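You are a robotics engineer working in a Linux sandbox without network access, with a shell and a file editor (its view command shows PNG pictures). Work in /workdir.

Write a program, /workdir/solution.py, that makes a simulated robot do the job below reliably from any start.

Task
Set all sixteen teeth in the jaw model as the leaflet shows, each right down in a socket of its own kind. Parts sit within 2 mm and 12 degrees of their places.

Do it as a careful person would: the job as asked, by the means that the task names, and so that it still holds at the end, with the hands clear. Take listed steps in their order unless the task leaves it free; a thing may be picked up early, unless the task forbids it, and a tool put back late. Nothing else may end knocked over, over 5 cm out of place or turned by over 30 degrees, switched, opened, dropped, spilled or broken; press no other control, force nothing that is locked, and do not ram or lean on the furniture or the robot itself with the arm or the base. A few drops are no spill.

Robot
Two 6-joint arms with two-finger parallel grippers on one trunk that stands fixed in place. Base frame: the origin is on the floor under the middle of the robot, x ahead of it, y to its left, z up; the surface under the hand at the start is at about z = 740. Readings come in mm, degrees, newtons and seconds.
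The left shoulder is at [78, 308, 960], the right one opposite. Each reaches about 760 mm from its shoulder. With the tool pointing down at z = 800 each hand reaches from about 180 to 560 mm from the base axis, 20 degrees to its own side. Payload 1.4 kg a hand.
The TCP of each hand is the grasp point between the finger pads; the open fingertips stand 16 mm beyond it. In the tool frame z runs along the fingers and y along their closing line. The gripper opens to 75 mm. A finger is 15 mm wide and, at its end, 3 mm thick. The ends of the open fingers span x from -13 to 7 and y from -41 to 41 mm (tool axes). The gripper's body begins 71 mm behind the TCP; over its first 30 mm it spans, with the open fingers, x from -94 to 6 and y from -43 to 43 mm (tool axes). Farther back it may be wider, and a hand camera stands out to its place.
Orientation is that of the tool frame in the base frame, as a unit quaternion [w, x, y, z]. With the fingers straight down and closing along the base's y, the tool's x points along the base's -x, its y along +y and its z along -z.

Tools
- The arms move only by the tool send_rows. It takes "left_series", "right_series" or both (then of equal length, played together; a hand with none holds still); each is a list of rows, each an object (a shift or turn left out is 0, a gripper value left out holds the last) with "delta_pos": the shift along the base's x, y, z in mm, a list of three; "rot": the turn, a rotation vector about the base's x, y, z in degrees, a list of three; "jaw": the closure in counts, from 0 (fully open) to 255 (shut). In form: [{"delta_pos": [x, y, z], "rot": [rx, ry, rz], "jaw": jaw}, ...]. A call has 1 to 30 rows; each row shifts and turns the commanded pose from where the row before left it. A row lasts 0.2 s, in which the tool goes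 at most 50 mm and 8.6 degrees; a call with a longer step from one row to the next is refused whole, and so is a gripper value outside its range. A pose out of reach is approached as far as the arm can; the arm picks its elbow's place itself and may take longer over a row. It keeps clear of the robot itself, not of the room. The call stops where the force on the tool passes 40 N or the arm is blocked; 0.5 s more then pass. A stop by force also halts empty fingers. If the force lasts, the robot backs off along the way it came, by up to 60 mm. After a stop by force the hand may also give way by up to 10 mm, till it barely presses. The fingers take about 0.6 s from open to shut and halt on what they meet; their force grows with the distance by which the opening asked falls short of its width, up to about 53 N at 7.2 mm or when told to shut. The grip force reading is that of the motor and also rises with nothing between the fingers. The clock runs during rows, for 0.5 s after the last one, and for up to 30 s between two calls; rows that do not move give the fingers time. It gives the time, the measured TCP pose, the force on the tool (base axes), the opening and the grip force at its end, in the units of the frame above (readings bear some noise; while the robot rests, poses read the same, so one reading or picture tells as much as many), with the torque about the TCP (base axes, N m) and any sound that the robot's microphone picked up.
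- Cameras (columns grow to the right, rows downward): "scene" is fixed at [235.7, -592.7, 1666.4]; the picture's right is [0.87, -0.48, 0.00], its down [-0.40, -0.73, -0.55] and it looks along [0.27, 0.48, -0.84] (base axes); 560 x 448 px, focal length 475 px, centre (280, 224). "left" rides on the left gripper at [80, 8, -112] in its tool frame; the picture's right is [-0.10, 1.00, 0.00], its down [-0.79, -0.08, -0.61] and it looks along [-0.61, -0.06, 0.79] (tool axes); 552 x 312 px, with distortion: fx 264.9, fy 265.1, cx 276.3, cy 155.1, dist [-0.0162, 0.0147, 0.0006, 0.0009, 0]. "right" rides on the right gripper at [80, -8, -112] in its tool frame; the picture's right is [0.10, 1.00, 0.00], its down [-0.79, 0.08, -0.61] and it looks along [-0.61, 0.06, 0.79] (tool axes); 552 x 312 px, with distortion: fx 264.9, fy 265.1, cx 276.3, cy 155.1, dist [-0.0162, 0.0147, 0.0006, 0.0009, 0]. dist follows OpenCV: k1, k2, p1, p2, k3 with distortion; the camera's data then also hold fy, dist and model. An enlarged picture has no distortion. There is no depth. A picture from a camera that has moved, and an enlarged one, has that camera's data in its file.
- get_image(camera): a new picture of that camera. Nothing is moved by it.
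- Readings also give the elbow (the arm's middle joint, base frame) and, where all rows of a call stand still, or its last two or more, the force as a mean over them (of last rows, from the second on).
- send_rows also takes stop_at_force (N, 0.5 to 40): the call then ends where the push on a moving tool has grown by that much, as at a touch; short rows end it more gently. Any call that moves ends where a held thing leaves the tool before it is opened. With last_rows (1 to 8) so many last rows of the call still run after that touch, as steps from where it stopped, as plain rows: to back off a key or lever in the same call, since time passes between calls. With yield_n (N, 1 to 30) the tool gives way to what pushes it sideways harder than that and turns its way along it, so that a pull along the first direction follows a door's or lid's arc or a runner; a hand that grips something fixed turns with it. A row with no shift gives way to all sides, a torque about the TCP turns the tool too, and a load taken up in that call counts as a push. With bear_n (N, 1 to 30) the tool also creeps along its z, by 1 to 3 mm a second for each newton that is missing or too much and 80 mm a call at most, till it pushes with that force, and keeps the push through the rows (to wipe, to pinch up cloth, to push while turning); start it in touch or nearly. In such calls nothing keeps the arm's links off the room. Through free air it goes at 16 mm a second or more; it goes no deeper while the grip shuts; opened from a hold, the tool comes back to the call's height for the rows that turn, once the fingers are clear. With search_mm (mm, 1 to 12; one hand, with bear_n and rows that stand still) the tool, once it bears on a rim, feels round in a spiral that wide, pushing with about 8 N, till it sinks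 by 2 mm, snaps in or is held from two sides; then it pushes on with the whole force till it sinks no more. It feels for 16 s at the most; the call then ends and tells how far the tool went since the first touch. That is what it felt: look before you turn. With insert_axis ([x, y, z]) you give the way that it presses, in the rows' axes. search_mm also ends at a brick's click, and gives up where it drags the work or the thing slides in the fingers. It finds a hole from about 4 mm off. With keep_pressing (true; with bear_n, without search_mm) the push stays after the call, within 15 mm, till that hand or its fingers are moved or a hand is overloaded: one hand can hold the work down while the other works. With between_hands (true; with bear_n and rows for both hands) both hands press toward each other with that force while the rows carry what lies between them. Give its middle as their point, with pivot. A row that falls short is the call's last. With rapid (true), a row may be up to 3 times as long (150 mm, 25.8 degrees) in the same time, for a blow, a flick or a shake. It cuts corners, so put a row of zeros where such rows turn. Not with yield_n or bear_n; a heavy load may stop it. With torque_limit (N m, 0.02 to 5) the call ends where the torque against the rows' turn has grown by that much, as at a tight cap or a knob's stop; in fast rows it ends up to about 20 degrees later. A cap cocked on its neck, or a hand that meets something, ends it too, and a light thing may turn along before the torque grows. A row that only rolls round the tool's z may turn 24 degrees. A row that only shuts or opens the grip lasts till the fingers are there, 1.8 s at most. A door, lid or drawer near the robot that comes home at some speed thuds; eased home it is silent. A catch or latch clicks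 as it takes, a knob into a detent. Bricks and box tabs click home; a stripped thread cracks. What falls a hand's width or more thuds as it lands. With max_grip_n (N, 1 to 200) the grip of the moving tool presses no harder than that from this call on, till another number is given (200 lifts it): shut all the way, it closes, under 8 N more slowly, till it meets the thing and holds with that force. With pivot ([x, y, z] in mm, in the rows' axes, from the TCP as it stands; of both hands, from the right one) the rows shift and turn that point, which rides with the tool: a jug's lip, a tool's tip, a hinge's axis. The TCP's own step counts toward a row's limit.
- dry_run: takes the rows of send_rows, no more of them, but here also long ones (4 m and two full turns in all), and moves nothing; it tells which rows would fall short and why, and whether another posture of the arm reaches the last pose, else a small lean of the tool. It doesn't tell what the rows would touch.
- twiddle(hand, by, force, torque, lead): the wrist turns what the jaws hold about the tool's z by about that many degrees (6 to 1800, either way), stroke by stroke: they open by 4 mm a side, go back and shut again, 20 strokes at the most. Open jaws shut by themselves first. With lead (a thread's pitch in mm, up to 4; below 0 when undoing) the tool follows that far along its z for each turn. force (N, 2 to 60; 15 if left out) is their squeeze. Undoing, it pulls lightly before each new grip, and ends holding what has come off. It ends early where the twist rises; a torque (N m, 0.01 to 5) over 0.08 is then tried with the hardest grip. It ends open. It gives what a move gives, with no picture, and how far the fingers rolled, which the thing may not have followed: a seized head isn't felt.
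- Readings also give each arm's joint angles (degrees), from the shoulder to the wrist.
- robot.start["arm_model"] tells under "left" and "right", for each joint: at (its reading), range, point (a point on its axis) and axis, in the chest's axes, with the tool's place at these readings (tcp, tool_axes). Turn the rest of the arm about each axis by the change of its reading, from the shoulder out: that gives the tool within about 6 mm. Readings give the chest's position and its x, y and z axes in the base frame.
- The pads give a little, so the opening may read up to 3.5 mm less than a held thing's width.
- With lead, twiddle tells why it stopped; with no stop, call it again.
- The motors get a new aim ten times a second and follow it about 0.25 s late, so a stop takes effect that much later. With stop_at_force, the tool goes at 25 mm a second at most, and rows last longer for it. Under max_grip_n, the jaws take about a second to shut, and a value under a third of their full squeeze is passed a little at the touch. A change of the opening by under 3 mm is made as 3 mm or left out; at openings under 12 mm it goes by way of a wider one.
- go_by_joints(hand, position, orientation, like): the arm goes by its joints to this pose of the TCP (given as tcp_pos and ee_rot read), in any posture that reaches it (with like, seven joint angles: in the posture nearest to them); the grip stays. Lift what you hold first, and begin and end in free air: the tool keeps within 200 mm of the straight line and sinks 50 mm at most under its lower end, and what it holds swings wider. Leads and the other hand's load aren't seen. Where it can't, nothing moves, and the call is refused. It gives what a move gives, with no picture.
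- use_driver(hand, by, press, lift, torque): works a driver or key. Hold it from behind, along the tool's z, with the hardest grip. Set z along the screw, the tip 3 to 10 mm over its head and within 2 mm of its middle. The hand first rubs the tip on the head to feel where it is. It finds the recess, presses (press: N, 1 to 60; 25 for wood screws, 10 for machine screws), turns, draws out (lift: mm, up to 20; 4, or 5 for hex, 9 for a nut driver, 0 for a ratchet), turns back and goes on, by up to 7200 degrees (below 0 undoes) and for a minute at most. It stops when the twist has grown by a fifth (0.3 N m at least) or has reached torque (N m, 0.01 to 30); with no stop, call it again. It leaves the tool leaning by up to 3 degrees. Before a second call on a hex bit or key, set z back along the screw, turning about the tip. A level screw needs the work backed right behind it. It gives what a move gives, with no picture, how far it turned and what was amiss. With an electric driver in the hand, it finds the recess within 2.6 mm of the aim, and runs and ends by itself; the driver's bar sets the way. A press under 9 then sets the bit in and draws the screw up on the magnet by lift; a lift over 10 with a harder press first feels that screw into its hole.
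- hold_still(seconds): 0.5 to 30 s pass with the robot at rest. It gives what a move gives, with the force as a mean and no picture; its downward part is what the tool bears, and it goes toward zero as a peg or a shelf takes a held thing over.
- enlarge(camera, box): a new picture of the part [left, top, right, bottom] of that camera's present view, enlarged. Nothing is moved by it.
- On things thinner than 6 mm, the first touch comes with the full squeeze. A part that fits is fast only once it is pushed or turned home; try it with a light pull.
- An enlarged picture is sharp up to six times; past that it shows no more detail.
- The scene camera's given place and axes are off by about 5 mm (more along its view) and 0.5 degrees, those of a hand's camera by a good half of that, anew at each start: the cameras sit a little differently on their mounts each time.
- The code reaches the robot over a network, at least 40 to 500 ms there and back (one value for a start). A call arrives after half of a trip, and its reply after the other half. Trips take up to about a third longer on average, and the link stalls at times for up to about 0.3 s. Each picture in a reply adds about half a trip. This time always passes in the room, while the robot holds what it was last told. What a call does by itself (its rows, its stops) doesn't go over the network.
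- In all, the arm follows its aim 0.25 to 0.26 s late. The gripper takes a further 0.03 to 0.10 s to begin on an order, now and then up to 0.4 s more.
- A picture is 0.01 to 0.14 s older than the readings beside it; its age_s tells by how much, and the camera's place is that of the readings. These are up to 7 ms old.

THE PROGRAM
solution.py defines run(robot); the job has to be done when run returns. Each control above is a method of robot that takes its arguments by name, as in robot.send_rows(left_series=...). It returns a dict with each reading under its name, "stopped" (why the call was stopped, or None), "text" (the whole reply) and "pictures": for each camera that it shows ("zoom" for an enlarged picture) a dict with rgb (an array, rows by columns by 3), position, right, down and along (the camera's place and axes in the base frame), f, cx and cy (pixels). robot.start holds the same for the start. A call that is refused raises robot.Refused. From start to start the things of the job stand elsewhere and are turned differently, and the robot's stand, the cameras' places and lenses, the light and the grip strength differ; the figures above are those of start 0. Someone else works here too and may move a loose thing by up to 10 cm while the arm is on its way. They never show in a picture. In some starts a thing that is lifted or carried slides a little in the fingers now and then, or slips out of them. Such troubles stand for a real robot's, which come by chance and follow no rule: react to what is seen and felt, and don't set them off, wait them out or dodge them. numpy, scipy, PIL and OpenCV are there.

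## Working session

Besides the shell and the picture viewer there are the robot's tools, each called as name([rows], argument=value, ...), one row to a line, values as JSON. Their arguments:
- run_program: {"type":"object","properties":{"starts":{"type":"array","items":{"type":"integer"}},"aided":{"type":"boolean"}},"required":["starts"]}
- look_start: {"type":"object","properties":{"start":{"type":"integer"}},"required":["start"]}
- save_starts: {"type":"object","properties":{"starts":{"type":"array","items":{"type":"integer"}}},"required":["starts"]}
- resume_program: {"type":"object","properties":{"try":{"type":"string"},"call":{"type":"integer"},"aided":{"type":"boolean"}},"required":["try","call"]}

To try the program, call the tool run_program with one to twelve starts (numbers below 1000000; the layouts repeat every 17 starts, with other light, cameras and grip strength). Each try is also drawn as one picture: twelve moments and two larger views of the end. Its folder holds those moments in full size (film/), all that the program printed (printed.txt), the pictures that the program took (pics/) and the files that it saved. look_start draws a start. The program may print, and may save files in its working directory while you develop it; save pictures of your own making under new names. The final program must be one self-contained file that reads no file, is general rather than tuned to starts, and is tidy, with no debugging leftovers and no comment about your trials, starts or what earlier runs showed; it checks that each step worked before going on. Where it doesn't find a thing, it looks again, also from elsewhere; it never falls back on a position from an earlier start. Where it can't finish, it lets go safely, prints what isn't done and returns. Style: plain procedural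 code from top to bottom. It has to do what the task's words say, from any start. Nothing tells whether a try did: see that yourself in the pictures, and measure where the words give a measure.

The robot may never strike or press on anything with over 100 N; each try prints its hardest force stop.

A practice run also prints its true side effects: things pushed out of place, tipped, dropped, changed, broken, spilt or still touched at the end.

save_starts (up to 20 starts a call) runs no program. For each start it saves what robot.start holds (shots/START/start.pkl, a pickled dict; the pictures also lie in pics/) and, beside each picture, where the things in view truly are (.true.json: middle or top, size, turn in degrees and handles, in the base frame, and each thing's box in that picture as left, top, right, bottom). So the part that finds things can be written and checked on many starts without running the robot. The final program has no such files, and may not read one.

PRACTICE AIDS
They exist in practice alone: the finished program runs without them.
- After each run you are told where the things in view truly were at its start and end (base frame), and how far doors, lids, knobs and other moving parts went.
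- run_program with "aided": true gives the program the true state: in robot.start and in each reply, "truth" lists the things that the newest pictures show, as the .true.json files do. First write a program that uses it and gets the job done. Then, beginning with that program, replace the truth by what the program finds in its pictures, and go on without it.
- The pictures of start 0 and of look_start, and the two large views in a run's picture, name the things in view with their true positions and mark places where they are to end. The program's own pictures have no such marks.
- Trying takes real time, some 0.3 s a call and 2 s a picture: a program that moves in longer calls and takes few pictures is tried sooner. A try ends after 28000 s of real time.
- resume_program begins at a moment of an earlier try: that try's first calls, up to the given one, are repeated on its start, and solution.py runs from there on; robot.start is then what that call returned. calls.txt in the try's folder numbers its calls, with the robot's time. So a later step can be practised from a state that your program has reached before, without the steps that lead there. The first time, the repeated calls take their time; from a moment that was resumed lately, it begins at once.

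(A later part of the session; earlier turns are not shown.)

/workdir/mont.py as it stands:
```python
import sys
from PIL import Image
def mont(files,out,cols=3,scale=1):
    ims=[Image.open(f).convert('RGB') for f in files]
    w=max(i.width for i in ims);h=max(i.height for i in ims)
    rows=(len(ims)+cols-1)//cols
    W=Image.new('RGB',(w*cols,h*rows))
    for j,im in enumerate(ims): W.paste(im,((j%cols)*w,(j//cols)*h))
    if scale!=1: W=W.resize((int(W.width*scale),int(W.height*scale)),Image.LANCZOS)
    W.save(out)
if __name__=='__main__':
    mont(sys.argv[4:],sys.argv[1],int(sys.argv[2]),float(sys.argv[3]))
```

View /workdir/pics/m.png

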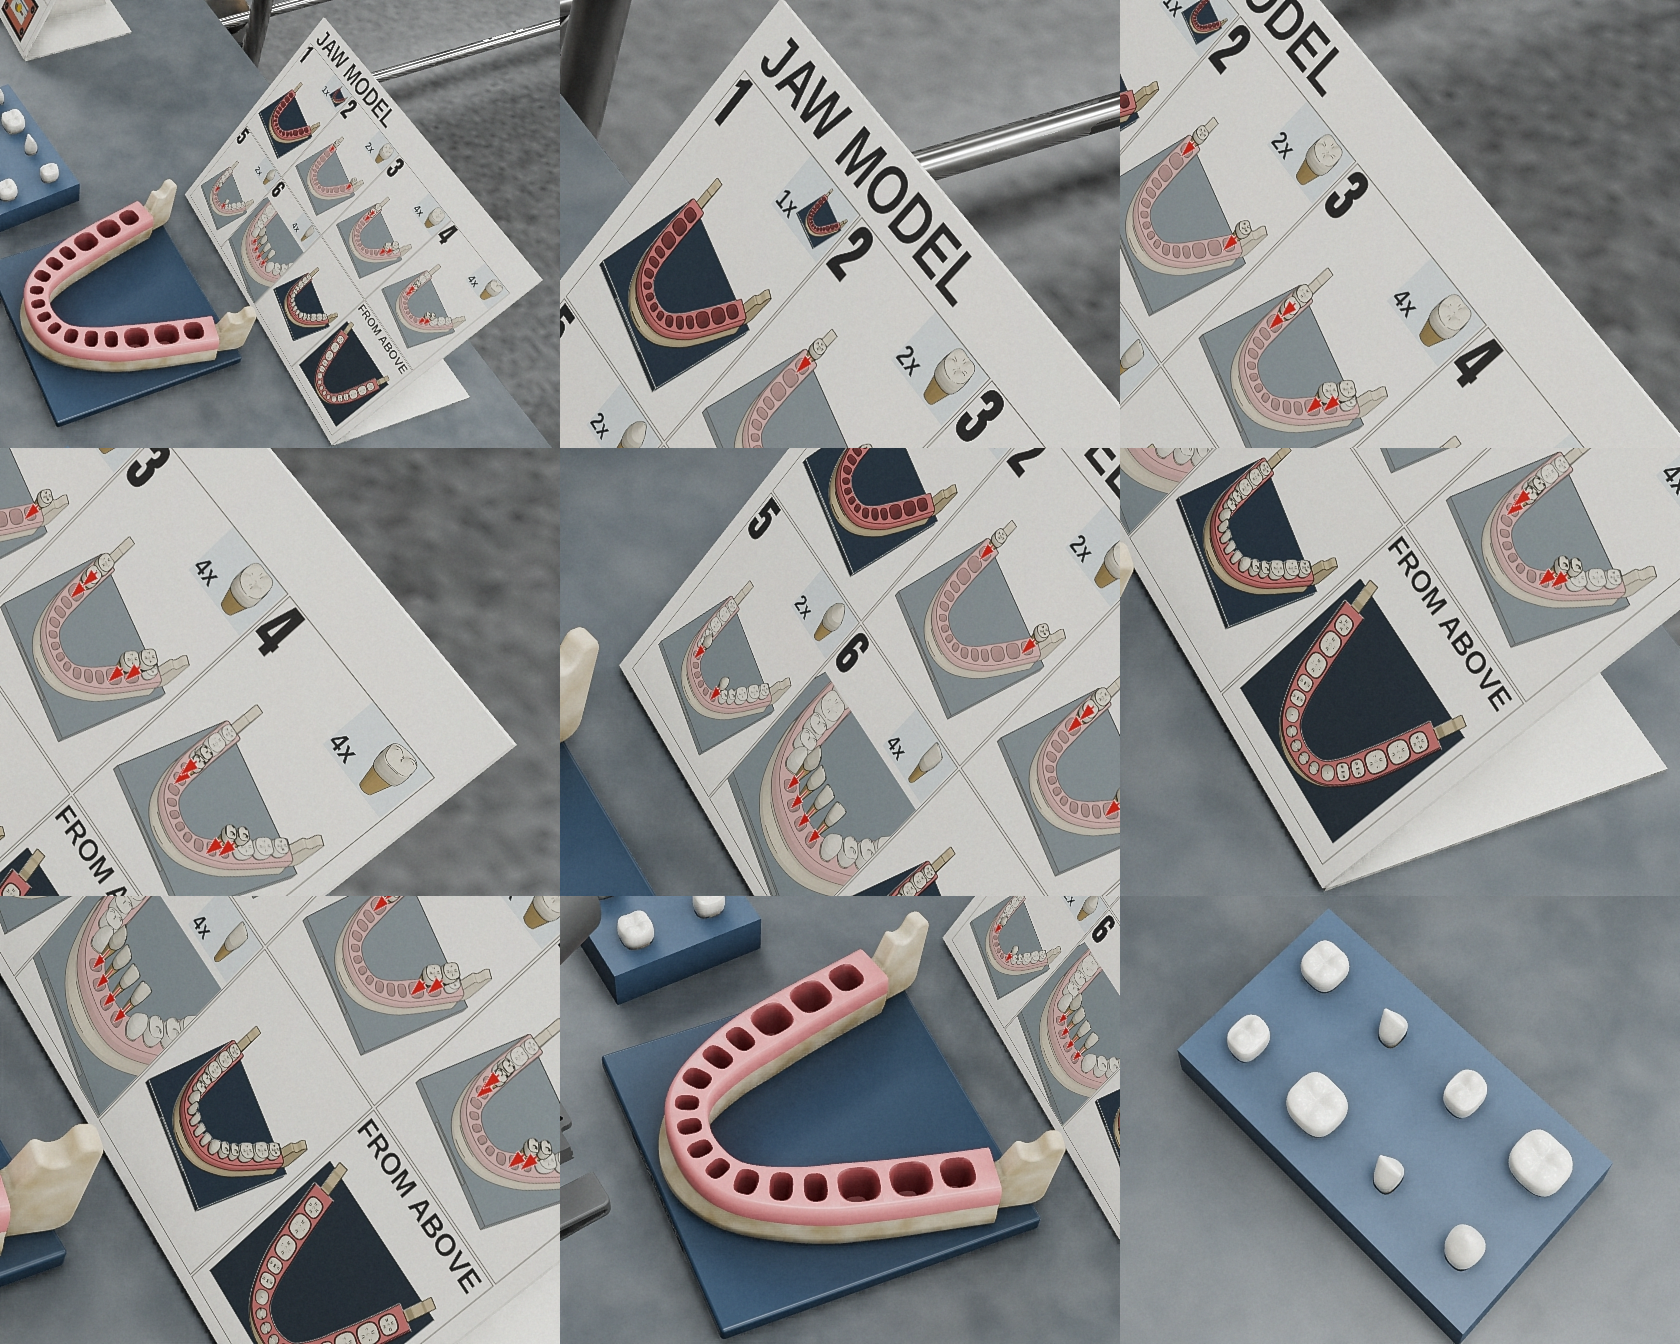

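```bash
cd /workdir; cat > lay.py <<'EOF'
import json,pickle,numpy as np
for s in range(17):
    T={}
    for c in ['scene','left','right']:
        for t in json.load(open(f'shots/{s}/pics/000_{c}.true.json'))['things']:
            T[tuple(t['centre'])]=t
    d=pickle.load(open(f'shots/{s}/start.pkl','rb'))
    print('start',s,len(T),set(t['name'] for t in T.values() if 'tooth' not in t['name']), 'L',d['left_tcp_pos'],'R',d['right_tcp_pos'],'cam',d['pictures']['scene']['position'],d['pictures']['scene']['f'], d['pictures']['left']['f'], d['chest position'])
    for side in (1,-1):
        ts=[t for t in T.values() if (t['centre'][1]>-50)==(side>0) and 'tooth' in t['name']]
        yaws=set(t['yaw'] for t in ts)
        P=np.array([t['centre'][:2] for t in ts]); c=P.mean(0)
        a=np.radians(ts[0]['yaw']); R=np.array([[np.cos(a),np.sin(a)],[-np.sin(a),np.cos(a)]])
        Q=(P-c)@R.T
        o=sorted(range(len(ts)),key=lambda i:(Q[i,1]>0,Q[i,0]))
        print('  ',side,c.round(),yaws,' '.join(f"{ts[i]['name'][:3]}({Q[i,0]:.0f},{Q[i,1]:.0f})" for i in o), set(t['foot_top_z'][0] for t in ts))
    print('   ',sorted(set((t['name'][:3],tuple(t['size'])) for t in T.values())))
EOF
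python3 lay.py
```

```text
start 0 16 set() L [286.8, 425.5, 969.7] R [276.8, -186.8, 1016.0] cam [ 235.7 -592.7 1666.4] 475.0 264.9 [0.0, 0.1, 959.9]
   1 [600. 234.] {-91.0} mol(-87,-32) inc(-29,-33) pre(29,-33) wis(87,-34) can(-87,34) mol(-29,33) inc(29,33) pre(87,32) {748.0}
   -1 [ 420. -358.] {-74.0} pre(-87,-34) mol(-29,-33) inc(29,-33) can(88,-32) wis(-87,33) inc(-29,33) pre(29,34) mol(87,34) {748.0}
    [('can', (21.0, 22.0, 61.0)), ('inc', (16.0, 18.0, 56.0)), ('mol', (34.0, 31.0, 50.0)), ('pre', (21.0, 25.0, 53.0)), ('wis', (27.0, 27.0, 48.0))]
start 1 16 set() L [272.8, 445.3, 971.6] R [246.9, -475.1, 1015.9] cam [ 275.   509.5 1719. ] 464.4 264.9 [-0.0, 0.1, 959.9]
   1 [472. 292.] {-121.0} mol(-87,-32) inc(-30,-33) pre(29,-34) wis(87,-34) can(-87,33) mol(-28,33) inc(29,33) pre(87,33) {748.0}
   -1 [ 477. -328.] {-84.0} pre(-87,-33) mol(-30,-33) inc(29,-33) can(87,-34) wis(-87,34) inc(-29,34) pre(30,32) mol(87,32) {748.0}
    [('can', (21.0, 22.0, 61.0)), ('inc', (16.0, 18.0, 56.0)), ('mol', (34.0, 31.0, 50.0)), ('pre', (21.0, 25.0, 53.0)), ('wis', (27.0, 27.0, 48.0))]
start 2 16 set() L [262.8, 463.8, 971.9] R [264.1, -463.9, 971.6] cam [  43.7 1231.2 2081.2] 615.4 264.9 [0.2, 0.1, 959.8]
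   1 [541. 328.] {-79.0} mol(-87,-33) inc(-29,-33) pre(29,-33) wis(87,-34) can(-87,33) mol(-29,33) inc(29,33) pre(87,32) {748.0}
   -1 [ 501. -274.] {-80.0, -79.0} pre(-87,-33) mol(-29,-34) inc(29,-33) can(87,-33) wis(-87,33) inc(-29,33) pre(29,34) mol(87,33) {748.0}
    [('can', (21.0, 22.0, 61.0)), ('inc', (16.0, 18.0, 56.0)), ('mol', (34.0, 31.0, 50.0)), ('pre', (21.0, 25.0, 53.0)), ('wis', (27.0, 27.0, 48.0))]
start 3 16 set() L [296.4, 401.7, 969.6] R [209.6, -512.4, 1001.6] cam [ 151.2 1183.9 2052.3] 615.4 264.9 [0.2, 0.1, 960.1]
   1 [585. 161.] {-72.0} mol(-87,-33) inc(-30,-33) pre(29,-33) wis(87,-34) can(-87,33) mol(-29,33) inc(29,32) pre(87,32) {748.0}
   -1 [ 384. -390.] {-116.0} pre(-87,-33) mol(-29,-33) inc(29,-33) can(87,-33) wis(-87,34) inc(-29,33) pre(29,33) mol(87,33) {748.0}
    [('can', (21.0, 22.0, 61.0)), ('inc', (16.0, 18.0, 56.0)), ('mol', (34.0, 31.0, 50.0)), ('pre', (21.0, 25.0, 53.0)), ('wis', (27.0, 27.0, 48.0))]
start 4 16 set() L [290.8, 424.0, 971.3] R [228.6, -501.3, 972.5] cam [ 398.5  621.2 1641.3] 485.2 264.9 [0.1, -0.1, 960.0]
   1 [509. 222.] {-92.0} mol(-87,-34) inc(-29,-33) pre(29,-33) wis(87,-33) can(-87,32) mol(-29,33) inc(29,33) pre(87,33) {748.0}
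   -1 [ 528. -374.] {-85.0} pre(-86,-33) mol(-29,-33) inc(29,-33) can(87,-32) wis(-87,33) inc(-29,33) pre(29,33) mol(87,33) {748.0}
    [('can', (21.0, 22.0, 61.0)), ('inc', (16.0, 18.0, 56.0)), ('mol', (34.0, 31.0, 50.0)), ('pre', (21.0, 25.0, 53.0)), ('wis', (27.0, 27.0, 48.0))]
start 5 16 set() L [257.0, 475.3, 971.6] R [268.1, -456.4, 970.3] cam [ 307.5  647.  1668.2] 467.9 264.9 [-0.1, 0.0, 959.9]
   1 [564. 366.] {-63.0} mol(-87,-33) inc(-30,-33) pre(28,-33) wis(87,-33) can(-87,34) mol(-29,33) inc(29,33) pre(88,32) {748.0}
   -1 [ 524. -274.] {-81.0} pre(-87,-33) mol(-29,-33) inc(29,-33) can(87,-33) wis(-87,33) inc(-29,33) pre(29,33) mol(87,33) {748.0}
    [('can', (21.0, 22.0, 61.0)), ('inc', (16.0, 18.0, 56.0)), ('mol', (34.0, 31.0, 50.0)), ('pre', (21.0, 25.0, 53.0)), ('wis', (27.0, 27.0, 48.0))]
start 6 16 {'yellow filler cap'} L [246.9, 481.4, 1018.3] R [275.0, -442.3, 971.5] cam [ 307.5 -682.2 1572.2] 573.8 264.9 [0.1, -0.1, 960.1]
   1 [455. 354.] {-113.0} mol(-87,-32) inc(-29,-33) pre(28,-33) wis(87,-33) can(-87,34) mol(-29,33) inc(30,33) pre(88,32) {748.0}
   -1 [ 523. -222.] {-90.0} pre(-83,-38) mol(-25,-38) can(91,-38) wis(-83,28) inc(-25,28) pre(33,28) mol(91,28) {748.0}
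    [('can', (21.0, 22.0, 61.0)), ('inc', (16.0, 18.0, 56.0)), ('mol', (34.0, 31.0, 50.0)), ('pre', (21.0, 25.0, 53.0)), ('wis', (27.0, 27.0, 48.0)), ('yel', (27.0, 27.0, 16.0))]
start 7 16 set() L [320.9, 231.5, 973.2] R [293.8, -411.9, 970.7] cam [  25.9  492.  1714.3] 533.9 264.9 [-0.0, -0.0, 959.9]
   1 [467. 448.] {-41.0} mol(-87,-33) inc(-29,-33) pre(29,-34) wis(87,-34) can(-87,34) mol(-29,33) inc(29,33) pre(87,33) {748.0}
   -1 [ 470. -176.] {-88.0} pre(-87,-32) mol(-29,-33) inc(29,-34) can(87,-34) wis(-87,34) inc(-29,34) pre(29,33) mol(87,32) {748.0}
    [('can', (21.0, 22.0, 61.0)), ('inc', (16.0, 18.0, 56.0)), ('mol', (34.0, 31.0, 50.0)), ('pre', (21.0, 25.0, 53.0)), ('wis', (27.0, 27.0, 48.0))]
start 8 16 set() L [285.4, 432.3, 972.1] R [341.8, -194.3, 972.3] cam [-217.3 -893.6 2207.1] 615.4 264.9 [-0.1, 0.0, 960.1]
   1 [484. 245.] {-102.0} mol(-87,-32) inc(-29,-33) pre(29,-33) wis(87,-33) can(-87,33) mol(-29,33) inc(29,33) pre(87,33) {748.0}
   -1 [ 361. -324.] {-101.0} pre(-87,-34) mol(-29,-33) inc(29,-33) can(87,-33) wis(-87,32) inc(-29,32) pre(29,33) mol(87,34) {748.0}
    [('can', (21.0, 22.0, 61.0)), ('inc', (16.0, 18.0, 56.0)), ('mol', (34.0, 31.0, 50.0)), ('pre', (21.0, 25.0, 53.0)), ('wis', (27.0, 27.0, 48.0))]
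start 9 16 set() L [236.6, 495.0, 1002.9] R [283.3, -430.3, 970.3] cam [ 158.2 -142.9 1848. ] 441.1 264.9 [-0.1, -0.0, 959.9]
   1 [551. 394.] {-97.0} mol(-87,-33) inc(-29,-33) pre(29,-34) wis(87,-33) can(-87,34) mol(-29,33) inc(29,33) pre(87,32) {748.0}
   -1 [ 470. -200.] {-109.0} pre(-87,-33) mol(-29,-33) inc(29,-33) can(87,-33) wis(-87,32) inc(-29,33) pre(29,33) mol(87,34) {748.0}
    [('can', (21.0, 22.0, 61.0)), ('inc', (16.0, 18.0, 56.0)), ('mol', (34.0, 31.0, 50.0)), ('pre', (21.0, 25.0, 53.0)), ('wis', (27.0, 27.0, 48.0))]
start 10 16 set() L [280.1, 441.6, 971.3] R [241.9, -484.5, 971.9] cam [ 298.2  566.8 1685.2] 492.9 264.9 [-0.1, -0.1, 960.0]
   1 [560. 265.] {-85.0} mol(-87,-32) inc(-29,-33) pre(28,-33) wis(87,-33) can(-87,33) mol(-29,33) inc(29,33) pre(87,33) {748.0}
   -1 [ 511. -335.] {-122.0} pre(-88,-33) mol(-29,-33) inc(29,-33) can(87,-33) wis(-87,33) inc(-29,33) pre(29,33) mol(87,32) {748.0}
    [('can', (21.0, 22.0, 61.0)), ('inc', (16.0, 18.0, 56.0)), ('mol', (34.0, 31.0, 50.0)), ('pre', (21.0, 25.0, 53.0)), ('wis', (27.0, 27.0, 48.0))]
start 11 16 set() L [223.7, 502.1, 972.9] R [290.7, -417.8, 970.3] cam [ 286.2  -52.7 1881.7] 429.8 264.9 [0.1, 0.1, 959.9]
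   1 [407. 412.] {-42.0} mol(-87,-33) inc(-29,-33) pre(29,-33) wis(87,-33) can(-86,34) mol(-29,33) inc(29,33) pre(87,33) {748.0}
   -1 [ 477. -176.] {-66.0} pre(-86,-34) mol(-29,-33) inc(29,-33) can(87,-33) wis(-87,33) inc(-29,33) pre(29,33) mol(87,34) {748.0}
    [('can', (21.0, 22.0, 61.0)), ('inc', (16.0, 18.0, 56.0)), ('mol', (34.0, 31.0, 50.0)), ('pre', (21.0, 25.0, 53.0)), ('wis', (27.0, 27.0, 48.0))]
start 12 16 set() L [271.2, 447.5, 1015.4] R [304.9, -134.3, 1013.7] cam [ 210.7  576.2 1643.2] 569.0 264.9 [0.1, 0.0, 960.0]
   1 [545. 260.] {-94.0} mol(-87,-32) inc(-29,-33) pre(29,-33) wis(87,-33) can(-87,34) mol(-29,33) inc(29,33) pre(87,33) {748.0}
   -1 [ 469. -285.] {-105.0} pre(-87,-34) mol(-29,-34) inc(29,-33) can(88,-32) wis(-87,33) inc(-29,33) pre(29,34) mol(87,34) {748.0}
    [('can', (21.0, 22.0, 61.0)), ('inc', (16.0, 18.0, 56.0)), ('mol', (34.0, 31.0, 50.0)), ('pre', (21.0, 25.0, 53.0)), ('wis', (27.0, 27.0, 48.0))]
start 13 16 set() L [313.6, 237.7, 972.9] R [289.3, -418.4, 967.9] cam [ 411.  -541.2 1695.3] 514.4 264.9 [-0.0, -0.1, 960.0]
   1 [489. 438.] {-88.0} mol(-87,-33) inc(-29,-33) pre(29,-33) wis(87,-33) can(-87,33) mol(-29,33) inc(29,33) pre(87,33) {748.0}
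   -1 [ 533. -182.] {-96.0} pre(-87,-33) mol(-29,-33) inc(29,-33) can(87,-33) wis(-87,32) inc(-29,33) pre(29,33) mol(87,33) {748.0}
    [('can', (21.0, 22.0, 61.0)), ('inc', (16.0, 18.0, 56.0)), ('mol', (34.0, 31.0, 50.0)), ('pre', (21.0, 25.0, 53.0)), ('wis', (27.0, 27.0, 48.0))]
start 14 16 set() L [292.3, 416.1, 1009.3] R [358.3, -229.3, 972.2] cam [ 380.4  617.3 1618.5] 587.7 264.9 [0.1, -0.0, 960.0]
   1 [584. 192.] {-83.0} mol(-87,-33) inc(-29,-33) pre(28,-33) wis(87,-34) can(-86,34) mol(-29,33) inc(29,33) pre(87,33) {748.0}
   -1 [ 475. -382.] {-124.0} pre(-87,-33) mol(-29,-33) inc(29,-33) can(87,-33) wis(-87,33) inc(-29,33) pre(29,33) mol(87,33) {748.0}
    [('can', (21.0, 22.0, 61.0)), ('inc', (16.0, 18.0, 56.0)), ('mol', (34.0, 31.0, 50.0)), ('pre', (21.0, 25.0, 53.0)), ('wis', (27.0, 27.0, 48.0))]
start 15 16 set() L [270.3, 453.4, 972.0] R [251.3, -470.6, 1021.0] cam [ 240.5 -590.  1685.8] 565.6 264.9 [-0.0, -0.2, 960.0]
   1 [533. 294.] {-103.0} mol(-87,-33) inc(-29,-33) pre(29,-33) wis(87,-33) can(-87,33) mol(-29,33) inc(29,33) pre(86,34) {748.0}
   -1 [ 575. -304.] {-103.0} pre(-87,-33) mol(-29,-33) inc(29,-34) can(87,-34) wis(-87,33) inc(-29,33) pre(29,33) mol(87,33) {748.0}
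    [('can', (21.0, 22.0, 61.0)), ('inc', (16.0, 18.0, 56.0)), ('mol', (34.0, 31.0, 50.0)), ('pre', (21.0, 25.0, 53.0)), ('wis', (27.0, 27.0, 48.0))]
start 16 16 set() L [283.7, 429.4, 970.3] R [323.0, -228.4, 972.5] cam [ -81.8 -661.4 1937.6] 615.4 264.9 [0.0, 0.0, 960.0]
   1 [519. 245.] {-127.0} mol(-87,-32) inc(-29,-33) pre(29,-33) wis(87,-34) can(-87,34) mol(-29,33) inc(29,33) pre(87,33) {748.0}
   -1 [ 426. -358.] {-120.0} pre(-87,-34) mol(-29,-34) inc(30,-33) can(87,-33) wis(-87,33) inc(-29,33) pre(29,33) mol(87,33) {748.0}
    [('can', (21.0, 22.0, 61.0)), ('inc', (16.0, 18.0, 56.0)), ('mol', (34.0, 31.0, 50.0)), ('pre', (21.0, 25.0, 53.0)), ('wis', (27.0, 27.0, 48.0))]
```

```bash
cd /workdir; cat > solution.py <<'EOF'
import numpy as np, pickle, os, time
from scipy.spatial.transform import Rotation as Rot
def R_of(q): return Rot.from_quat([q[1],q[2],q[3],q[0]])
def show(tag,r,h='right'):
    R=R_of(r[h+'_ee_rot'])*Rot.from_quat([0,1,0,0]).inv()
    print(tag,r['time'],r[h+'_tcp_pos'],R.as_rotvec(degrees=True).round(2),'F',r[h+'_wrist_force'],r[h+'_ft_torque'],r[h+'_finger_gap'],r[h+'_joint angles'],r['stopped'],list(r.get('pictures',{}).keys()))
def run(robot):
    print(os.getcwd(), os.listdir('.'), [m for m in dir(robot) if not m.startswith('_')])
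    show('start',robot.start)
    t=time.time()
    r=robot.send_rows(right_series=[{'delta_pos':[0,0,0]}]); show('zero',r); print(r['text']); print(time.time()-t)
    r=robot.send_rows(right_series=[{'delta_pos':[0,0,0]}]*3); show('zero',r)
    r=robot.send_rows(right_series=[{'delta_pos':[20,0,0]}]*3); show('+60x',r); print(r['text'])
    r=robot.hold_still(seconds=1); show('hold',r); print(r['text'])
    r=robot.send_rows(right_series=[{'delta_pos':[0,0,0]}]*3); show('zero',r)
    for i in range(8):
        r=robot.send_rows(right_series=[{'delta_pos':[-1,0,0]}]); show('-1x',r)
    for i in range(8):
        r=robot.send_rows(right_series=[{'delta_pos':[0,1,0]}]); show('+1y',r)
    for i in range(8):
        r=robot.send_rows(right_series=[{'delta_pos':[0,-1,0]}]); show('-1y',r)
    r=robot.send_rows(right_series=[{'delta_pos':[0,0,-20]}]*3); show('-60z',r)
    for i in range(8):
        r=robot.send_rows(right_series=[{'delta_pos':[0,0,2]}]); show('+2z',r)
    r=robot.send_rows(right_series=[{'delta_pos':[0,0,20]}]*3); show('+60z',r)
    r=robot.send_rows(right_series=[{'rot':[0,0,8]}]*5); show('+40rz',r)
    r=robot.send_rows(right_series=[{'rot':[0,0,-8]}]*5); show('-40rz',r)
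    r=robot.send_rows(right_series=[{'rot':[0,5,0]}]*2); show('+10ry',r)
    r=robot.send_rows(right_series=[{'rot':[0,-5,0]}]*2); show('-10ry',r)
    r=robot.send_rows(right_series=[{'rot':[5,0,0]}]*2); show('+10rx',r)
    r=robot.send_rows(right_series=[{'rot':[-5,0,0]}]*2); show('-10rx',r)
    r=robot.dry_run(right_series=[{'delta_pos':[300,0,-150]},{'delta_pos':[100,0,0]},{'delta_pos':[100,0,0]}]); print(r)
    t=time.time()
    r=robot.get_image(camera='right'); print(r.keys(), r['text'], time.time()-t)
    for j in (255,128,0):
        r=robot.send_rows(right_series=[{'jaw':j}]); show('jaw',r)
        r=robot.get_image(camera='right')
EOF
```

```text
(no output)
```

run_program(starts=[0])

```text
start 0: the program ran to its end; ended at 61 s after 53 calls; force stops 0; side effects: none; picture: runs/004_start0/film.png
truly, at the start (base frame, mm): incisor tooth middle [396.0, -395.0, 776.0], turned -74.0 degrees; incisor tooth middle [567.0, 264.0, 776.0], turned -91.0 degrees; incisor tooth middle [632.0, 204.0, 776.0], turned -91.0 degrees; incisor tooth middle [443.0, -321.0, 776.0], turned -74.0 degrees; canine tooth middle [635.0, 320.0, 778.0], turned -91.0 degrees; canine tooth middle [413.0, -451.0, 778.0], turned -74.0 degrees; premolar tooth middle [566.0, 206.0, 774.0], turned -91.0 degrees; premolar tooth middle [363.0, -284.0, 774.0], turned -74.0 degrees; premolar tooth middle [460.0, -376.0, 774.0], turned -74.0 degrees; premolar tooth middle [630.0, 146.0, 774.0], turned -91.0 degrees; molar tooth middle [569.0, 322.0, 773.0], turned -91.0 degrees; molar tooth middle [476.0, -432.0, 773.0], turned -74.0 degrees; molar tooth middle [380.0, -339.0, 773.0], turned -74.0 degrees; molar tooth middle [633.0, 262.0, 773.0], turned -91.0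 degrees; wisdom tooth middle [427.0, -265.0, 772.0], turned -74.0 degrees; wisdom tooth middle [564.0, 148.0, 772.0], turned -91.0 degrees
truly, at the end (base frame, mm): incisor tooth middle [396.0, -395.0, 776.0], turned -74.0 degrees; incisor tooth middle [567.0, 264.0, 776.0], turned -91.0 degrees; incisor tooth middle [632.0, 204.0, 776.0], turned -91.0 degrees; incisor tooth middle [443.0, -321.0, 776.0], turned -74.0 degrees; canine tooth middle [635.0, 320.0, 778.0], turned -91.0 degrees; canine tooth middle [413.0, -451.0, 778.0], turned -74.0 degrees; premolar tooth middle [566.0, 206.0, 774.0], turned -91.0 degrees; premolar tooth middle [363.0, -284.0, 774.0], turned -74.0 degrees; premolar tooth middle [460.0, -376.0, 774.0], turned -74.0 degrees; premolar tooth middle [630.0, 146.0, 774.0], turned -91.0 degrees; molar tooth middle [569.0, 322.0, 773.0], turned -91.0 degrees; molar tooth middle [476.0, -432.0, 773.0], turned -74.0 degrees; molar tooth middle [380.0, -339.0, 773.0], turned -74.0 degrees; molar tooth middle [633.0, 262.0, 773.0], turned -91.0 degrees; wisdom tooth middle [427.0, -265.0, 772.0], turned -74.0 degrees; wisdom tooth middle [564.0, 148.0, 772.0], turned -91.0 degrees
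6 -0.23] F [-3.3, -0.7, -0.8] [0.01, -0.05, -0.03] 75.0 [19.8, 13.6, 0.0, 93.2, 73.6, 89.9, 20.1] None []
+2z 41.1 [328.7, -186.4, 965.8] [ 0.    0.34 -0.23] F [0.4, 0.0, -0.8] [0.0, -0.05, -0.04] 75.0 [19.9, 13.6, 0.0, 92.6, 74.1, 89.9, 20.1] None []
+2z 42.2 [328.6, -187.3, 967.9] [ 0.    0.34 -0.23] F [0.4, 0.3, -0.6] [-0.01, 0.01, 0.0] 75.0 [19.7, 13.5, 0.0, 92.3, 74.6, 89.9, 20.0] None []
+2z 43.3 [328.2, -187.2, 969.4] [ 0.    0.46 -0.23] F [-0.2, 0.2, 0.4] [0.0, 0.0, -0.01] 75.0 [19.8, 13.5, 0.0, 92.0, 75.0, 89.9, 20.0] None []
+60z 44.8 [329.3, -186.2, 1025.9] [ 0.11  0.   -0.11] F [-2.0, -1.0, -1.1] [-0.02, 0.01, 0.03] 75.0 [19.9, 14.4, 0.0, 77.7, 87.8, 89.9, 20.0] None []
+40rz 46.9 [328.3, -188.2, 1024.8] [ 0.35  0.   39.52] F [-2.6, -1.3, -2.0] [0.01, -0.03, -0.07] 75.0 [24.7, 14.4, 0.0, 78.1, 87.5, 89.7, -14.9] None []
-40rz 48.7 [329.1, -186.7, 1023.4] [0.   0.23 0.  ] F [2.6, 0.5, 0.9] [0.01, 0.01, -0.01] 75.0 [19.8, 14.5, 0.0, 78.3, 87.4, 89.9, 19.8] None []
+10ry 49.8 [328.6, -187.6, 1023.4] [ 0.23  0.46 -0.23] F [-0.6, -0.3, -0.2] [-0.02, -0.01, -0.02] 75.0 [19.6, 14.6, 0.0, 78.3, 87.6, 89.7, 19.8] None []
-10ry 51.0 [328.6, -187.3, 1023.3] [ 0.34 -8.83 -0.11] F [2.7, 0.8, 2.1] [0.02, 0.06, 0.01] 75.0 [21.2, 6.2, 0.0, 87.3, 78.2, 92.8, 21.1] None []
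+10rx 52.3 [329.1, -187.3, 1024.2] [ 9.99 -9.3  -1.03] F [1.5, 1.4, 2.3] [-0.05, 0.02, -0.01] 75.0 [16.2, 2.9, 0.0, 91.4, 73.9, 83.1, 17.9] None []
-10rx 53.6 [329.2, -187.8, 1024.2] [ 0.57 -9.29 -0.23] F [-2.2, -1.4, -0.4] [0.05, -0.05, -0.01] 75.0 [21.1, 5.8, 0.0, 87.5, 77.8, 92.8, 21.1] None []
{'stopped': None, 'text': 'right hand would fall short: row 1, 2, 3 (row 1: joint 4 at its end (1 is at the shoulder); short by 95.0 mm and 0.0 degrees; no clear posture reaches the last pose from here)', 'right hand would fall short': 'row 1, 2, 3 (row 1: joint 4 at its end (1 is at the shoulder); short by 95.0 mm and 0.0 degrees; no clear posture reaches the last pose from here)', 'pictures': {}}
dict_keys(['stopped', 'text', 'taken', 'pictures']) taken 0.8699696063995361
jaw 55.9 [329.5, -187.8, 1024.4] [ 0.46 -9.18 -0.23] F [0.4, 0.4, 0.0] [0.0, 0.0, 0.01] 0.0 [21.1, 6.0, 0.0, 87.3, 78.0, 92.9, 21.2] None []
jaw 58.0 [329.5, -187.5, 1024.3] [ 0.46 -9.29 -0.23] F [0.1, 0.0, 1.0] [-0.04, 0.01, 0.02] 37.0 [21.2, 6.0, 0.0, 87.3, 77.9, 92.9, 21.2] None []
jaw 59.9 [329.6, -187.7, 1024.3] [ 0.46 -9.29 -0.23] F [-0.1, -0.3, 0.1] [0.02, -0.01, -0.03] 75.0 [21.1, 6.0, 0.0, 87.3, 77.9, 92.9, 21.2] None []
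```

```bash
cd /workdir; cat runs/004_start0/printed.txt | cut -c1-220; python3 mont.py pics/m.png 2 1.5 runs/004_start0/pics/0*_right.png; ls runs/004_start0/pics
```

```text
/workdir/runs/004_start0 ['.link', 'solution.py', 'printed.txt', 'pics'] ['Refused', 'start']
start 0.0 [276.8, -186.8, 1016.0] [ 0.11  0.11 -0.23] F [-0.2, 0.0, -0.7] [0.01, -0.02, 0.0] 75.0 [23.3, 3.1, 0.0, 93.2, 83.8, 89.8, 23.5] None ['scene', 'right', 'left']
zero 1.0 [277.0, -186.8, 1016.0] [ 0.11  0.11 -0.23] F [0.4, 0.2, 0.0] [-0.03, -0.01, 0.0] 75.0 [23.3, 3.1, 0.0, 93.2, 83.8, 89.8, 23.5] None []
time: 1.0
left_tcp_pos: [286.6, 425.7, 969.7]
left_ee_rot: [0.0, 0.0, 1.0, 0.006]
left_wrist_force: [0.0, 0.2, 0.1]
left_mean force: [-0.09, 0.29, 0.08]
left_ft_torque: [-0.03, -0.01, 0.01]
left_finger_gap: 75.0
left_grasp_force: 0.1
left_joint angles: [-24.6, 5.5, 0.0, 101.2, 73.0, 90.7, -24.5]
left_elbow: [101.1, 319.0, 1222.8]
right_tcp_pos: [277.0, -186.8, 1016.0]
right_ee_rot: [-0.001, 0.002, 1.0, 0.001]
right_wrist_force: [0.4, 0.2, 0.0]
right_mean force: [-0.41, 0.16, 0.01]
right_ft_torque: [-0.03, -0.01, 0.0]
right_finger_gap: 75.0
right_grasp_force: 0.1
right_joint angles: [23.3, 3.1, 0.0, 93.2, 83.8, 89.8, 23.5]
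right_elbow: [92.1, -285.9, 1223.9]
right joints allow a turn about the tool's z of: [90.0, -150.0]
chest position: [0.0, 0.1, 959.9]
chest axes: [[1.0, 0.0, 0.0], [0.0, 1.0, 0.0], [0.0, 0.0, 1.0]]
0.9161620140075684
zero 2.4 [277.0, -186.8, 1016.0] [ 0.11  0.11 -0.23] F [0.0, -0.2, 0.3] [0.01, 0.02, 0.0] 75.0 [23.3, 3.1, 0.0, 93.2, 83.8, 89.8, 23.5] None []
+60x 3.9 [336.3, -189.1, 1016.1] [ 0.11 -0.11 -0.34] F [-3.3, -1.4, -2.3] [-0.01, -0.01, -0.04] 75.0 [19.0, 15.3, 0.0, 79.0, 85.6, 89.9, 19.3] None []
time: 3.9
left_tcp_pos: [286.7, 425.6, 969.7]
left_ee_rot: [0.0, 0.0, 1.0, 0.006]
left_wrist_force: [-0.5, -1.4, 0.1]
left_ft_torque: [-0.03, 0.01, 0.03]
left_finger_gap: 75.0
left_grasp_force: 0.1
left_joint angles: [-24.5, 5.5, 0.0, 101.2, 73.0, 90.7, -24.5]
left_elbow: [101.1, 319.0, 1222.8]
right_tcp_pos: [336.3, -189.1, 1016.1]
right_ee_rot: [0.001, 0.003, 1.0, 0.001]
right_wrist_force: [-3.3, -1.4, -2.3]
right_ft_torque: [-0.01, -0.01, -0.04]
right_finger_gap: 75.0
right_grasp_force: 0.0
right_joint angles: [19.0, 15.3, 0.0, 79.0, 85.6, 89.9, 19.3]
right_elbow: [145.1, -270.8, 1214.8]
right joints allow a turn about the tool's z of: [100.0, -140.0]
chest position: [0.0, 0.1, 959.9]
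chest axes: [[1.0, 0.0, 0.0], [0.0, 1.0, 0.0], [0.0, 0.0, 1.0]]
hold 5.8 [336.5, -188.9, 1016.1] [ 0.23 -0.23 -0.34] F [-1.6, 0.2, -1.6] [-0.01, -0.03, -0.03] 75.0 [19.0, 15.2, 0.0, 79.0, 85.5, 89.9, 19.3] None []
time: 5.8
left_tcp_pos: [286.7, 425.6, 969.7]
left_ee_rot: [0.0, 0.0, 1.0, 0.006]
left_wrist_force: [-0.9, -0.3, 0.1]
left_mean force: [-0.34, 0.17, 0.01]
left_ft_torque: [-0.03, 0.01, 0.0]
left_finger_gap: 75.0
left_grasp_force: 0.1
left_joint angles: [-24.5, 5.5, 0.0, 101.2, 73.0, 90.7, -24.5]
left_elbow: [101.1, 319.0, 1222.8]
right_tcp_pos: [336.5, -188.9, 1016.1]
right_ee_rot: [0.002, 0.003, 1.0, 0.002]
right_wrist_force: [-1.6, 0.2, -1.6]
right_mean force: [-1.51, -0.22, -0.93]
right_ft_torque: [-0.01, -0.03, -0.03]
right_finger_gap: 75.0
right_grasp_force: 0.1
right_joint angles: [19.0, 15.2, 0.0, 79.0, 85.5, 89.9, 19.3]
right_elbow: [144.0, -271.1, 1215.1]
chest position: [0.0, 0.1, 959.9]
chest axes: [[1.0, 0.0, 0.0], [0.0, 1.0, 0.0], [0.0, 0.0, 1.0]]
zero 7.2 [336.5, -188.9, 1016.1] [ 0.23 -0.23 -0.34] F [-1.9, 0.3, -1.1] [0.0, 0.01, -0.01] 75.0 [19.0, 15.2, 0.0, 79.0, 85.5, 89.9, 19.3] None []
-1x 8.3 [336.3, -188.7, 1016.2] [ 0.11 -0.11 -0.34] F [-0.5, -0.2, -0.4] [-0.01, -0.05, 0.0] 75.0 [19.1, 15.2, 0.0, 79.0, 85.6, 89.9, 19.3] None []
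-1x 9.4 [335.6, -187.8, 1016.1] [ 0.23 -0.23 -0.11] F [3.1, 1.1, 0.8] [0.01, -0.01, 0.07] 75.0 [19.3, 15.2, 0.0, 79.0, 85.5, 89.9, 19.4] None []
-1x 10.5 [335.1, -188.3, 1015.5] [ 0.11  0.   -0.23] F [0.7, 0.5, 0.2] [0.01, -0.02, 0.04] 75.0 [19.2, 15.2, 0.0, 79.3, 85.6, 89.9, 19.4] None []
-1x 11.5 [334.1, -188.3, 1015.5] [ 0.11  0.11 -0.23] F [2.8, 0.4, 0.9] [-0.05, 0.0, -0.01] 75.0 [19.3, 15.0, 0.0, 79.5, 85.6, 89.9, 19.5] None []
-1x 12.6 [334.0, -187.9, 1015.4] [ 0.11  0.11 -0.23] F [1.3, 0.2, 0.4] [-0.01, -0.03, 0.01] 75.0 [19.3, 15.0, 0.0, 79.5, 85.6, 89.9, 19.5] None []
-1x 13.7 [332.9, -188.1, 1015.1] [ 0.11  0.11 -0.23] F [1.2, -0.7, 0.5] [0.03, 0.0, 0.04] 75.0 [19.4, 14.8, 0.0, 79.7, 85.5, 89.9, 19.6] None []
-1x 14.8 [331.1, -188.8, 1015.6] [ 0.    0.23 -0.34] F [-3.9, -1.6, -2.5] [0.0, -0.05, -0.03] 75.0 [19.4, 14.5, 0.0, 80.2, 85.6, 89.9, 19.7] None []
-1x 15.9 [330.3, -187.8, 1015.8] [ 0.11  0.11 -0.23] F [2.1, 0.2, -0.1] [0.01, -0.01, 0.02] 75.0 [19.6, 14.3, 0.0, 80.3, 85.5, 89.9, 19.8] None []
+1y 16.9 [330.2, -187.5, 1015.8] [ 0.    0.23 -0.23] F [0.0, -0.5, -0.8] [0.01, -0.01, -0.04] 75.0 [19.6, 14.3, 0.0, 80.2, 85.6, 89.9, 19.8] None []
+1y 18.0 [330.1, -186.7, 1015.8] [ 0.11  0.23 -0.23] F [0.0, -0.8, -0.2] [-0.02, -0.01, 0.03] 75.0 [19.7, 14.3, 0.0, 80.2, 85.6, 89.9, 19.9] None []
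+1y 19.1 [329.9, -185.9, 1016.0] [ 0.11  0.11 -0.23] F [-1.8, -1.3, -0.6] [-0.03, 0.01, 0.03] 75.0 [19.9, 14.3, 0.0, 80.2, 85.5, 89.9, 20.1] None []
+1y 20.2 [329.6, -184.6, 1015.8] [ 0.11  0.11 -0.23] F [-1.2, -0.9, 0.0] [0.01, 0.0, 0.04] 75.0 [20.1, 14.3, 0.0, 80.2, 85.5, 89.9, 20.3] None []
+1y 21.3 [329.5, -182.8, 1016.1] [ 0.11  0.11 -0.23] F [-2.9, -1.4, -2.1] [-0.01, -0.02, -0.01] 75.0 [20.4, 14.4, 0.0, 80.1, 85.5, 89.9, 20.6] None []
+1y 22.4 [329.3, -182.3, 1016.2] [ 0.11  0.   -0.23] F [-0.1, -0.6, 0.4] [0.02, -0.01, 0.01] 75.0 [20.5, 14.4, 0.0, 80.1, 85.5, 89.9, 20.7] None []
+1y 23.5 [329.2, -181.0, 1016.3] [ 0.11  0.   -0.34] F [-1.2, -1.2, -0.3] [-0.04, 0.01, -0.03] 75.0 [20.7, 14.4, 0.0, 80.0, 85.5, 89.9, 21.0] None []
+1y 24.5 [328.9, -180.4, 1016.4] [ 0.11  0.   -0.34] F [-4.1, -2.2, -3.4] [-0.02, -0.01, 0.0] 75.0 [20.8, 14.5, 0.0, 79.9, 85.6, 89.9, 21.1] None []
-1y 25.6 [329.4, -180.4, 1016.3] [ 0.23 -0.11 -0.34] F [0.7, 1.7, 1.3] [0.02, 0.01, 0.02] 75.0 [20.8, 14.5, 0.0, 79.9, 85.5, 89.9, 21.1] None []
-1y 26.6 [329.1, -181.0, 1015.7] [ 0.11  0.11 -0.34] F [1.3, -0.7, -0.2] [-0.03, -0.01, -0.02] 75.0 [20.7, 14.5, 0.0, 80.1, 85.5, 89.9, 21.0] None []
-1y 27.7 [329.2, -181.9, 1016.0] [ 0.11  0.11 -0.34] F [0.1, 0.2, -0.8] [0.01, -0.03, -0.02] 75.0 [20.6, 14.5, 0.0, 80.0, 85.5, 89.9, 20.9] None []
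-1y 28.8 [329.4, -182.4, 1015.8] [ 0.11  0.11 -0.34] F [0.2, -0.6, 1.2] [-0.01, -0.01, 0.03] 75.0 [20.5, 14.5, 0.0, 80.0, 85.5, 89.9, 20.7] None []
-1y 29.9 [329.7, -183.0, 1015.7] [ 0.11  0.11 -0.34] F [2.8, 1.3, 1.7] [0.0, 0.01, -0.03] 75.0 [20.4, 14.5, 0.0, 80.1, 85.5, 89.9, 20.6] None []
-1y 30.9 [329.8, -184.2, 1014.6] [ 0.    0.23 -0.23] F [-1.3, 1.1, -0.1] [-0.03, 0.04, -0.05] 75.0 [20.2, 14.5, 0.0, 80.3, 85.4, 89.9, 20.5] None []
-1y 32.0 [330.1, -184.8, 1014.9] [ 0.    0.23 -0.23] F [1.1, 0.9, 1.1] [-0.01, 0.05, -0.06] 75.0 [20.1, 14.5, 0.0, 80.3, 85.4, 89.9, 20.3] None []
-1y 33.1 [329.3, -185.6, 1015.5] [ 0.    0.23 -0.23] F [-1.9, -1.3, -0.6] [-0.01, -0.04, -0.01] 75.0 [20.0, 14.3, 0.0, 80.4, 85.5, 89.9, 20.2] None []
-60z 34.5 [330.2, -184.6, 957.2] [ 0.11 -0.11 -0.23] F [0.5, -0.2, 0.7] [0.01, 0.0, 0.0] 75.0 [20.1, 13.7, 0.0, 94.3, 71.8, 89.9, 20.3] None []
+2z 35.6 [329.0, -185.1, 957.8] [ 0.11  0.11 -0.23] F [0.8, 0.2, 0.5] [0.02, 0.0, -0.02] 75.0 [20.1, 13.7, 0.0, 94.3, 72.1, 89.9, 20.3] None []
+2z 36.6 [328.6, -185.5, 957.9] [ 0.    0.34 -0.23] F [0.6, 0.2, -0.9] [0.0, -0.05, 0.02] 75.0 [20.0, 13.7, 0.0, 94.3, 72.3, 89.9, 20.2] None []
+2z 37.8 [327.7, -186.3, 960.0] [-0.11  0.46 -0.23] F [-1.2, -0.3, -1.6] [-0.01, -0.03, 0.01] 75.0 [20.0, 13.6, 0.0, 94.0, 72.9, 89.9, 20.2] None []
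+2z 38.8 [328.4, -186.6, 961.6] [ 0.    0.46 -0.23] F [-0.3, 0.7, -0.9] [0.0, -0.02, -0.03] 75.0 [19.9, 13.6, 0.0, 93.6, 73.2, 89.9, 20.1] None []
+2z 40.0 [328.8, -186.7, 963.1] [ 0.    0.46 -0.23] F [-3.3, -0.7, -0.8] [0.01, -0.05, -0.03] 75.0 [19.8, 13.6, 0.0, 93.2, 73.6, 89.9, 20.1] None []
+2z 41.1 [328.7, -186.4, 965.8] [ 0.    0.34 -0.23] F [0.4, 0.0, -0.8] [0.0, -0.05, -0.04] 75.0 [19.9, 13.6, 0.0, 92.6, 74.1, 89.9, 20.1] None []
+2z 42.2 [328.6, -187.3, 967.9] [ 0.    0.34 -0.23] F [0.4, 0.3, -0.6] [-0.01, 0.01, 0.0] 75.0 [19.7, 13.5, 0.0, 92.3, 74.6, 89.9, 20.0] None []
+2z 43.3 [328.2, -187.2, 969.4] [ 0.    0.46 -0.23] F [-0.2, 0.2, 0.4] [0.0, 0.0, -0.01] 75.0 [19.8, 13.5, 0.0, 92.0, 75.0, 89.9, 20.0] None []
+60z 44.8 [329.3, -186.2, 1025.9] [ 0.11  0.   -0.11] F [-2.0, -1.0, -1.1] [-0.02, 0.01, 0.03] 75.0 [19.9, 14.4, 0.0, 77.7, 87.8, 89.9, 20.0] None []
+40rz 46.9 [328.3, -188.2, 1024.8] [ 0.35  0.   39.52] F [-2.6, -1.3, -2.0] [0.01, -0.03, -0.07] 75.0 [24.7, 14.4, 0.0, 78.1, 87.5, 89.7, -14.9] None []
-40rz 48.7 [329.1, -186.7, 1023.4] [0.   0.23 0.  ] F [2.6, 0.5, 0.9] [0.01, 0.01, -0.01] 75.0 [19.8, 14.5, 0.0, 78.3, 87.4, 89.9, 19.8] None []
+10ry 49.8 [328.6, -187.6, 1023.4] [ 0.23  0.46 -0.23] F [-0.6, -0.3, -0.2] [-0.02, -0.01, -0.02] 75.0 [19.6, 14.6, 0.0, 78.3, 87.6, 89.7, 19.8] None []
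-10ry 51.0 [328.6, -187.3, 1023.3] [ 0.34 -8.83 -0.11] F [2.7, 0.8, 2.1] [0.02, 0.06, 0.01] 75.0 [21.2, 6.2, 0.0, 87.3, 78.2, 92.8, 21.1] None []
+10rx 52.3 [329.1, -187.3, 1024.2] [ 9.99 -9.3  -1.03] F [1.5, 1.4, 2.3] [-0.05, 0.02, -0.01] 75.0 [16.2, 2.9, 0.0, 91.4, 73.9, 83.1, 17.9] None []
-10rx 53.6 [329.2, -187.8, 1024.2] [ 0.57 -9.29 -0.23] F [-2.2, -1.4, -0.4] [0.05, -0.05, -0.01] 75.0 [21.1, 5.8, 0.0, 87.5, 77.8, 92.8, 21.1] None []
{'stopped': None, 'text': 'right hand would fall short: row 1, 2, 3 (row 1: joint 4 at its end (1 is at the shoulder); short by 95.0 mm and 0.0 degrees; no clear posture reaches the last pose from here)', 'right hand wou
dict_keys(['stopped', 'text', 'taken', 'pictures']) taken 0.8699696063995361
jaw 55.9 [329.5, -187.8, 1024.4] [ 0.46 -9.18 -0.23] F [0.4, 0.4, 0.0] [0.0, 0.0, 0.01] 0.0 [21.1, 6.0, 0.0, 87.3, 78.0, 92.9, 21.2] None []
jaw 58.0 [329.5, -187.5, 1024.3] [ 0.46 -9.29 -0.23] F [0.1, 0.0, 1.0] [-0.04, 0.01, 0.02] 37.0 [21.2, 6.0, 0.0, 87.3, 77.9, 92.9, 21.2] None []
jaw 59.9 [329.6, -187.7, 1024.3] [ 0.46 -9.29 -0.23] F [-0.1, -0.3, 0.1] [0.02, -0.01, -0.03] 75.0 [21.1, 6.0, 0.0, 87.3, 77.9, 92.9, 21.2] None []
000_left.json
000_left.png
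000_right.json
000_right.png
000_scene.json
000_scene.png
056_right.json
056_right.png
058_right.json
058_right.png
061_right.json
061_right.png
063_right.json
063_right.png
```

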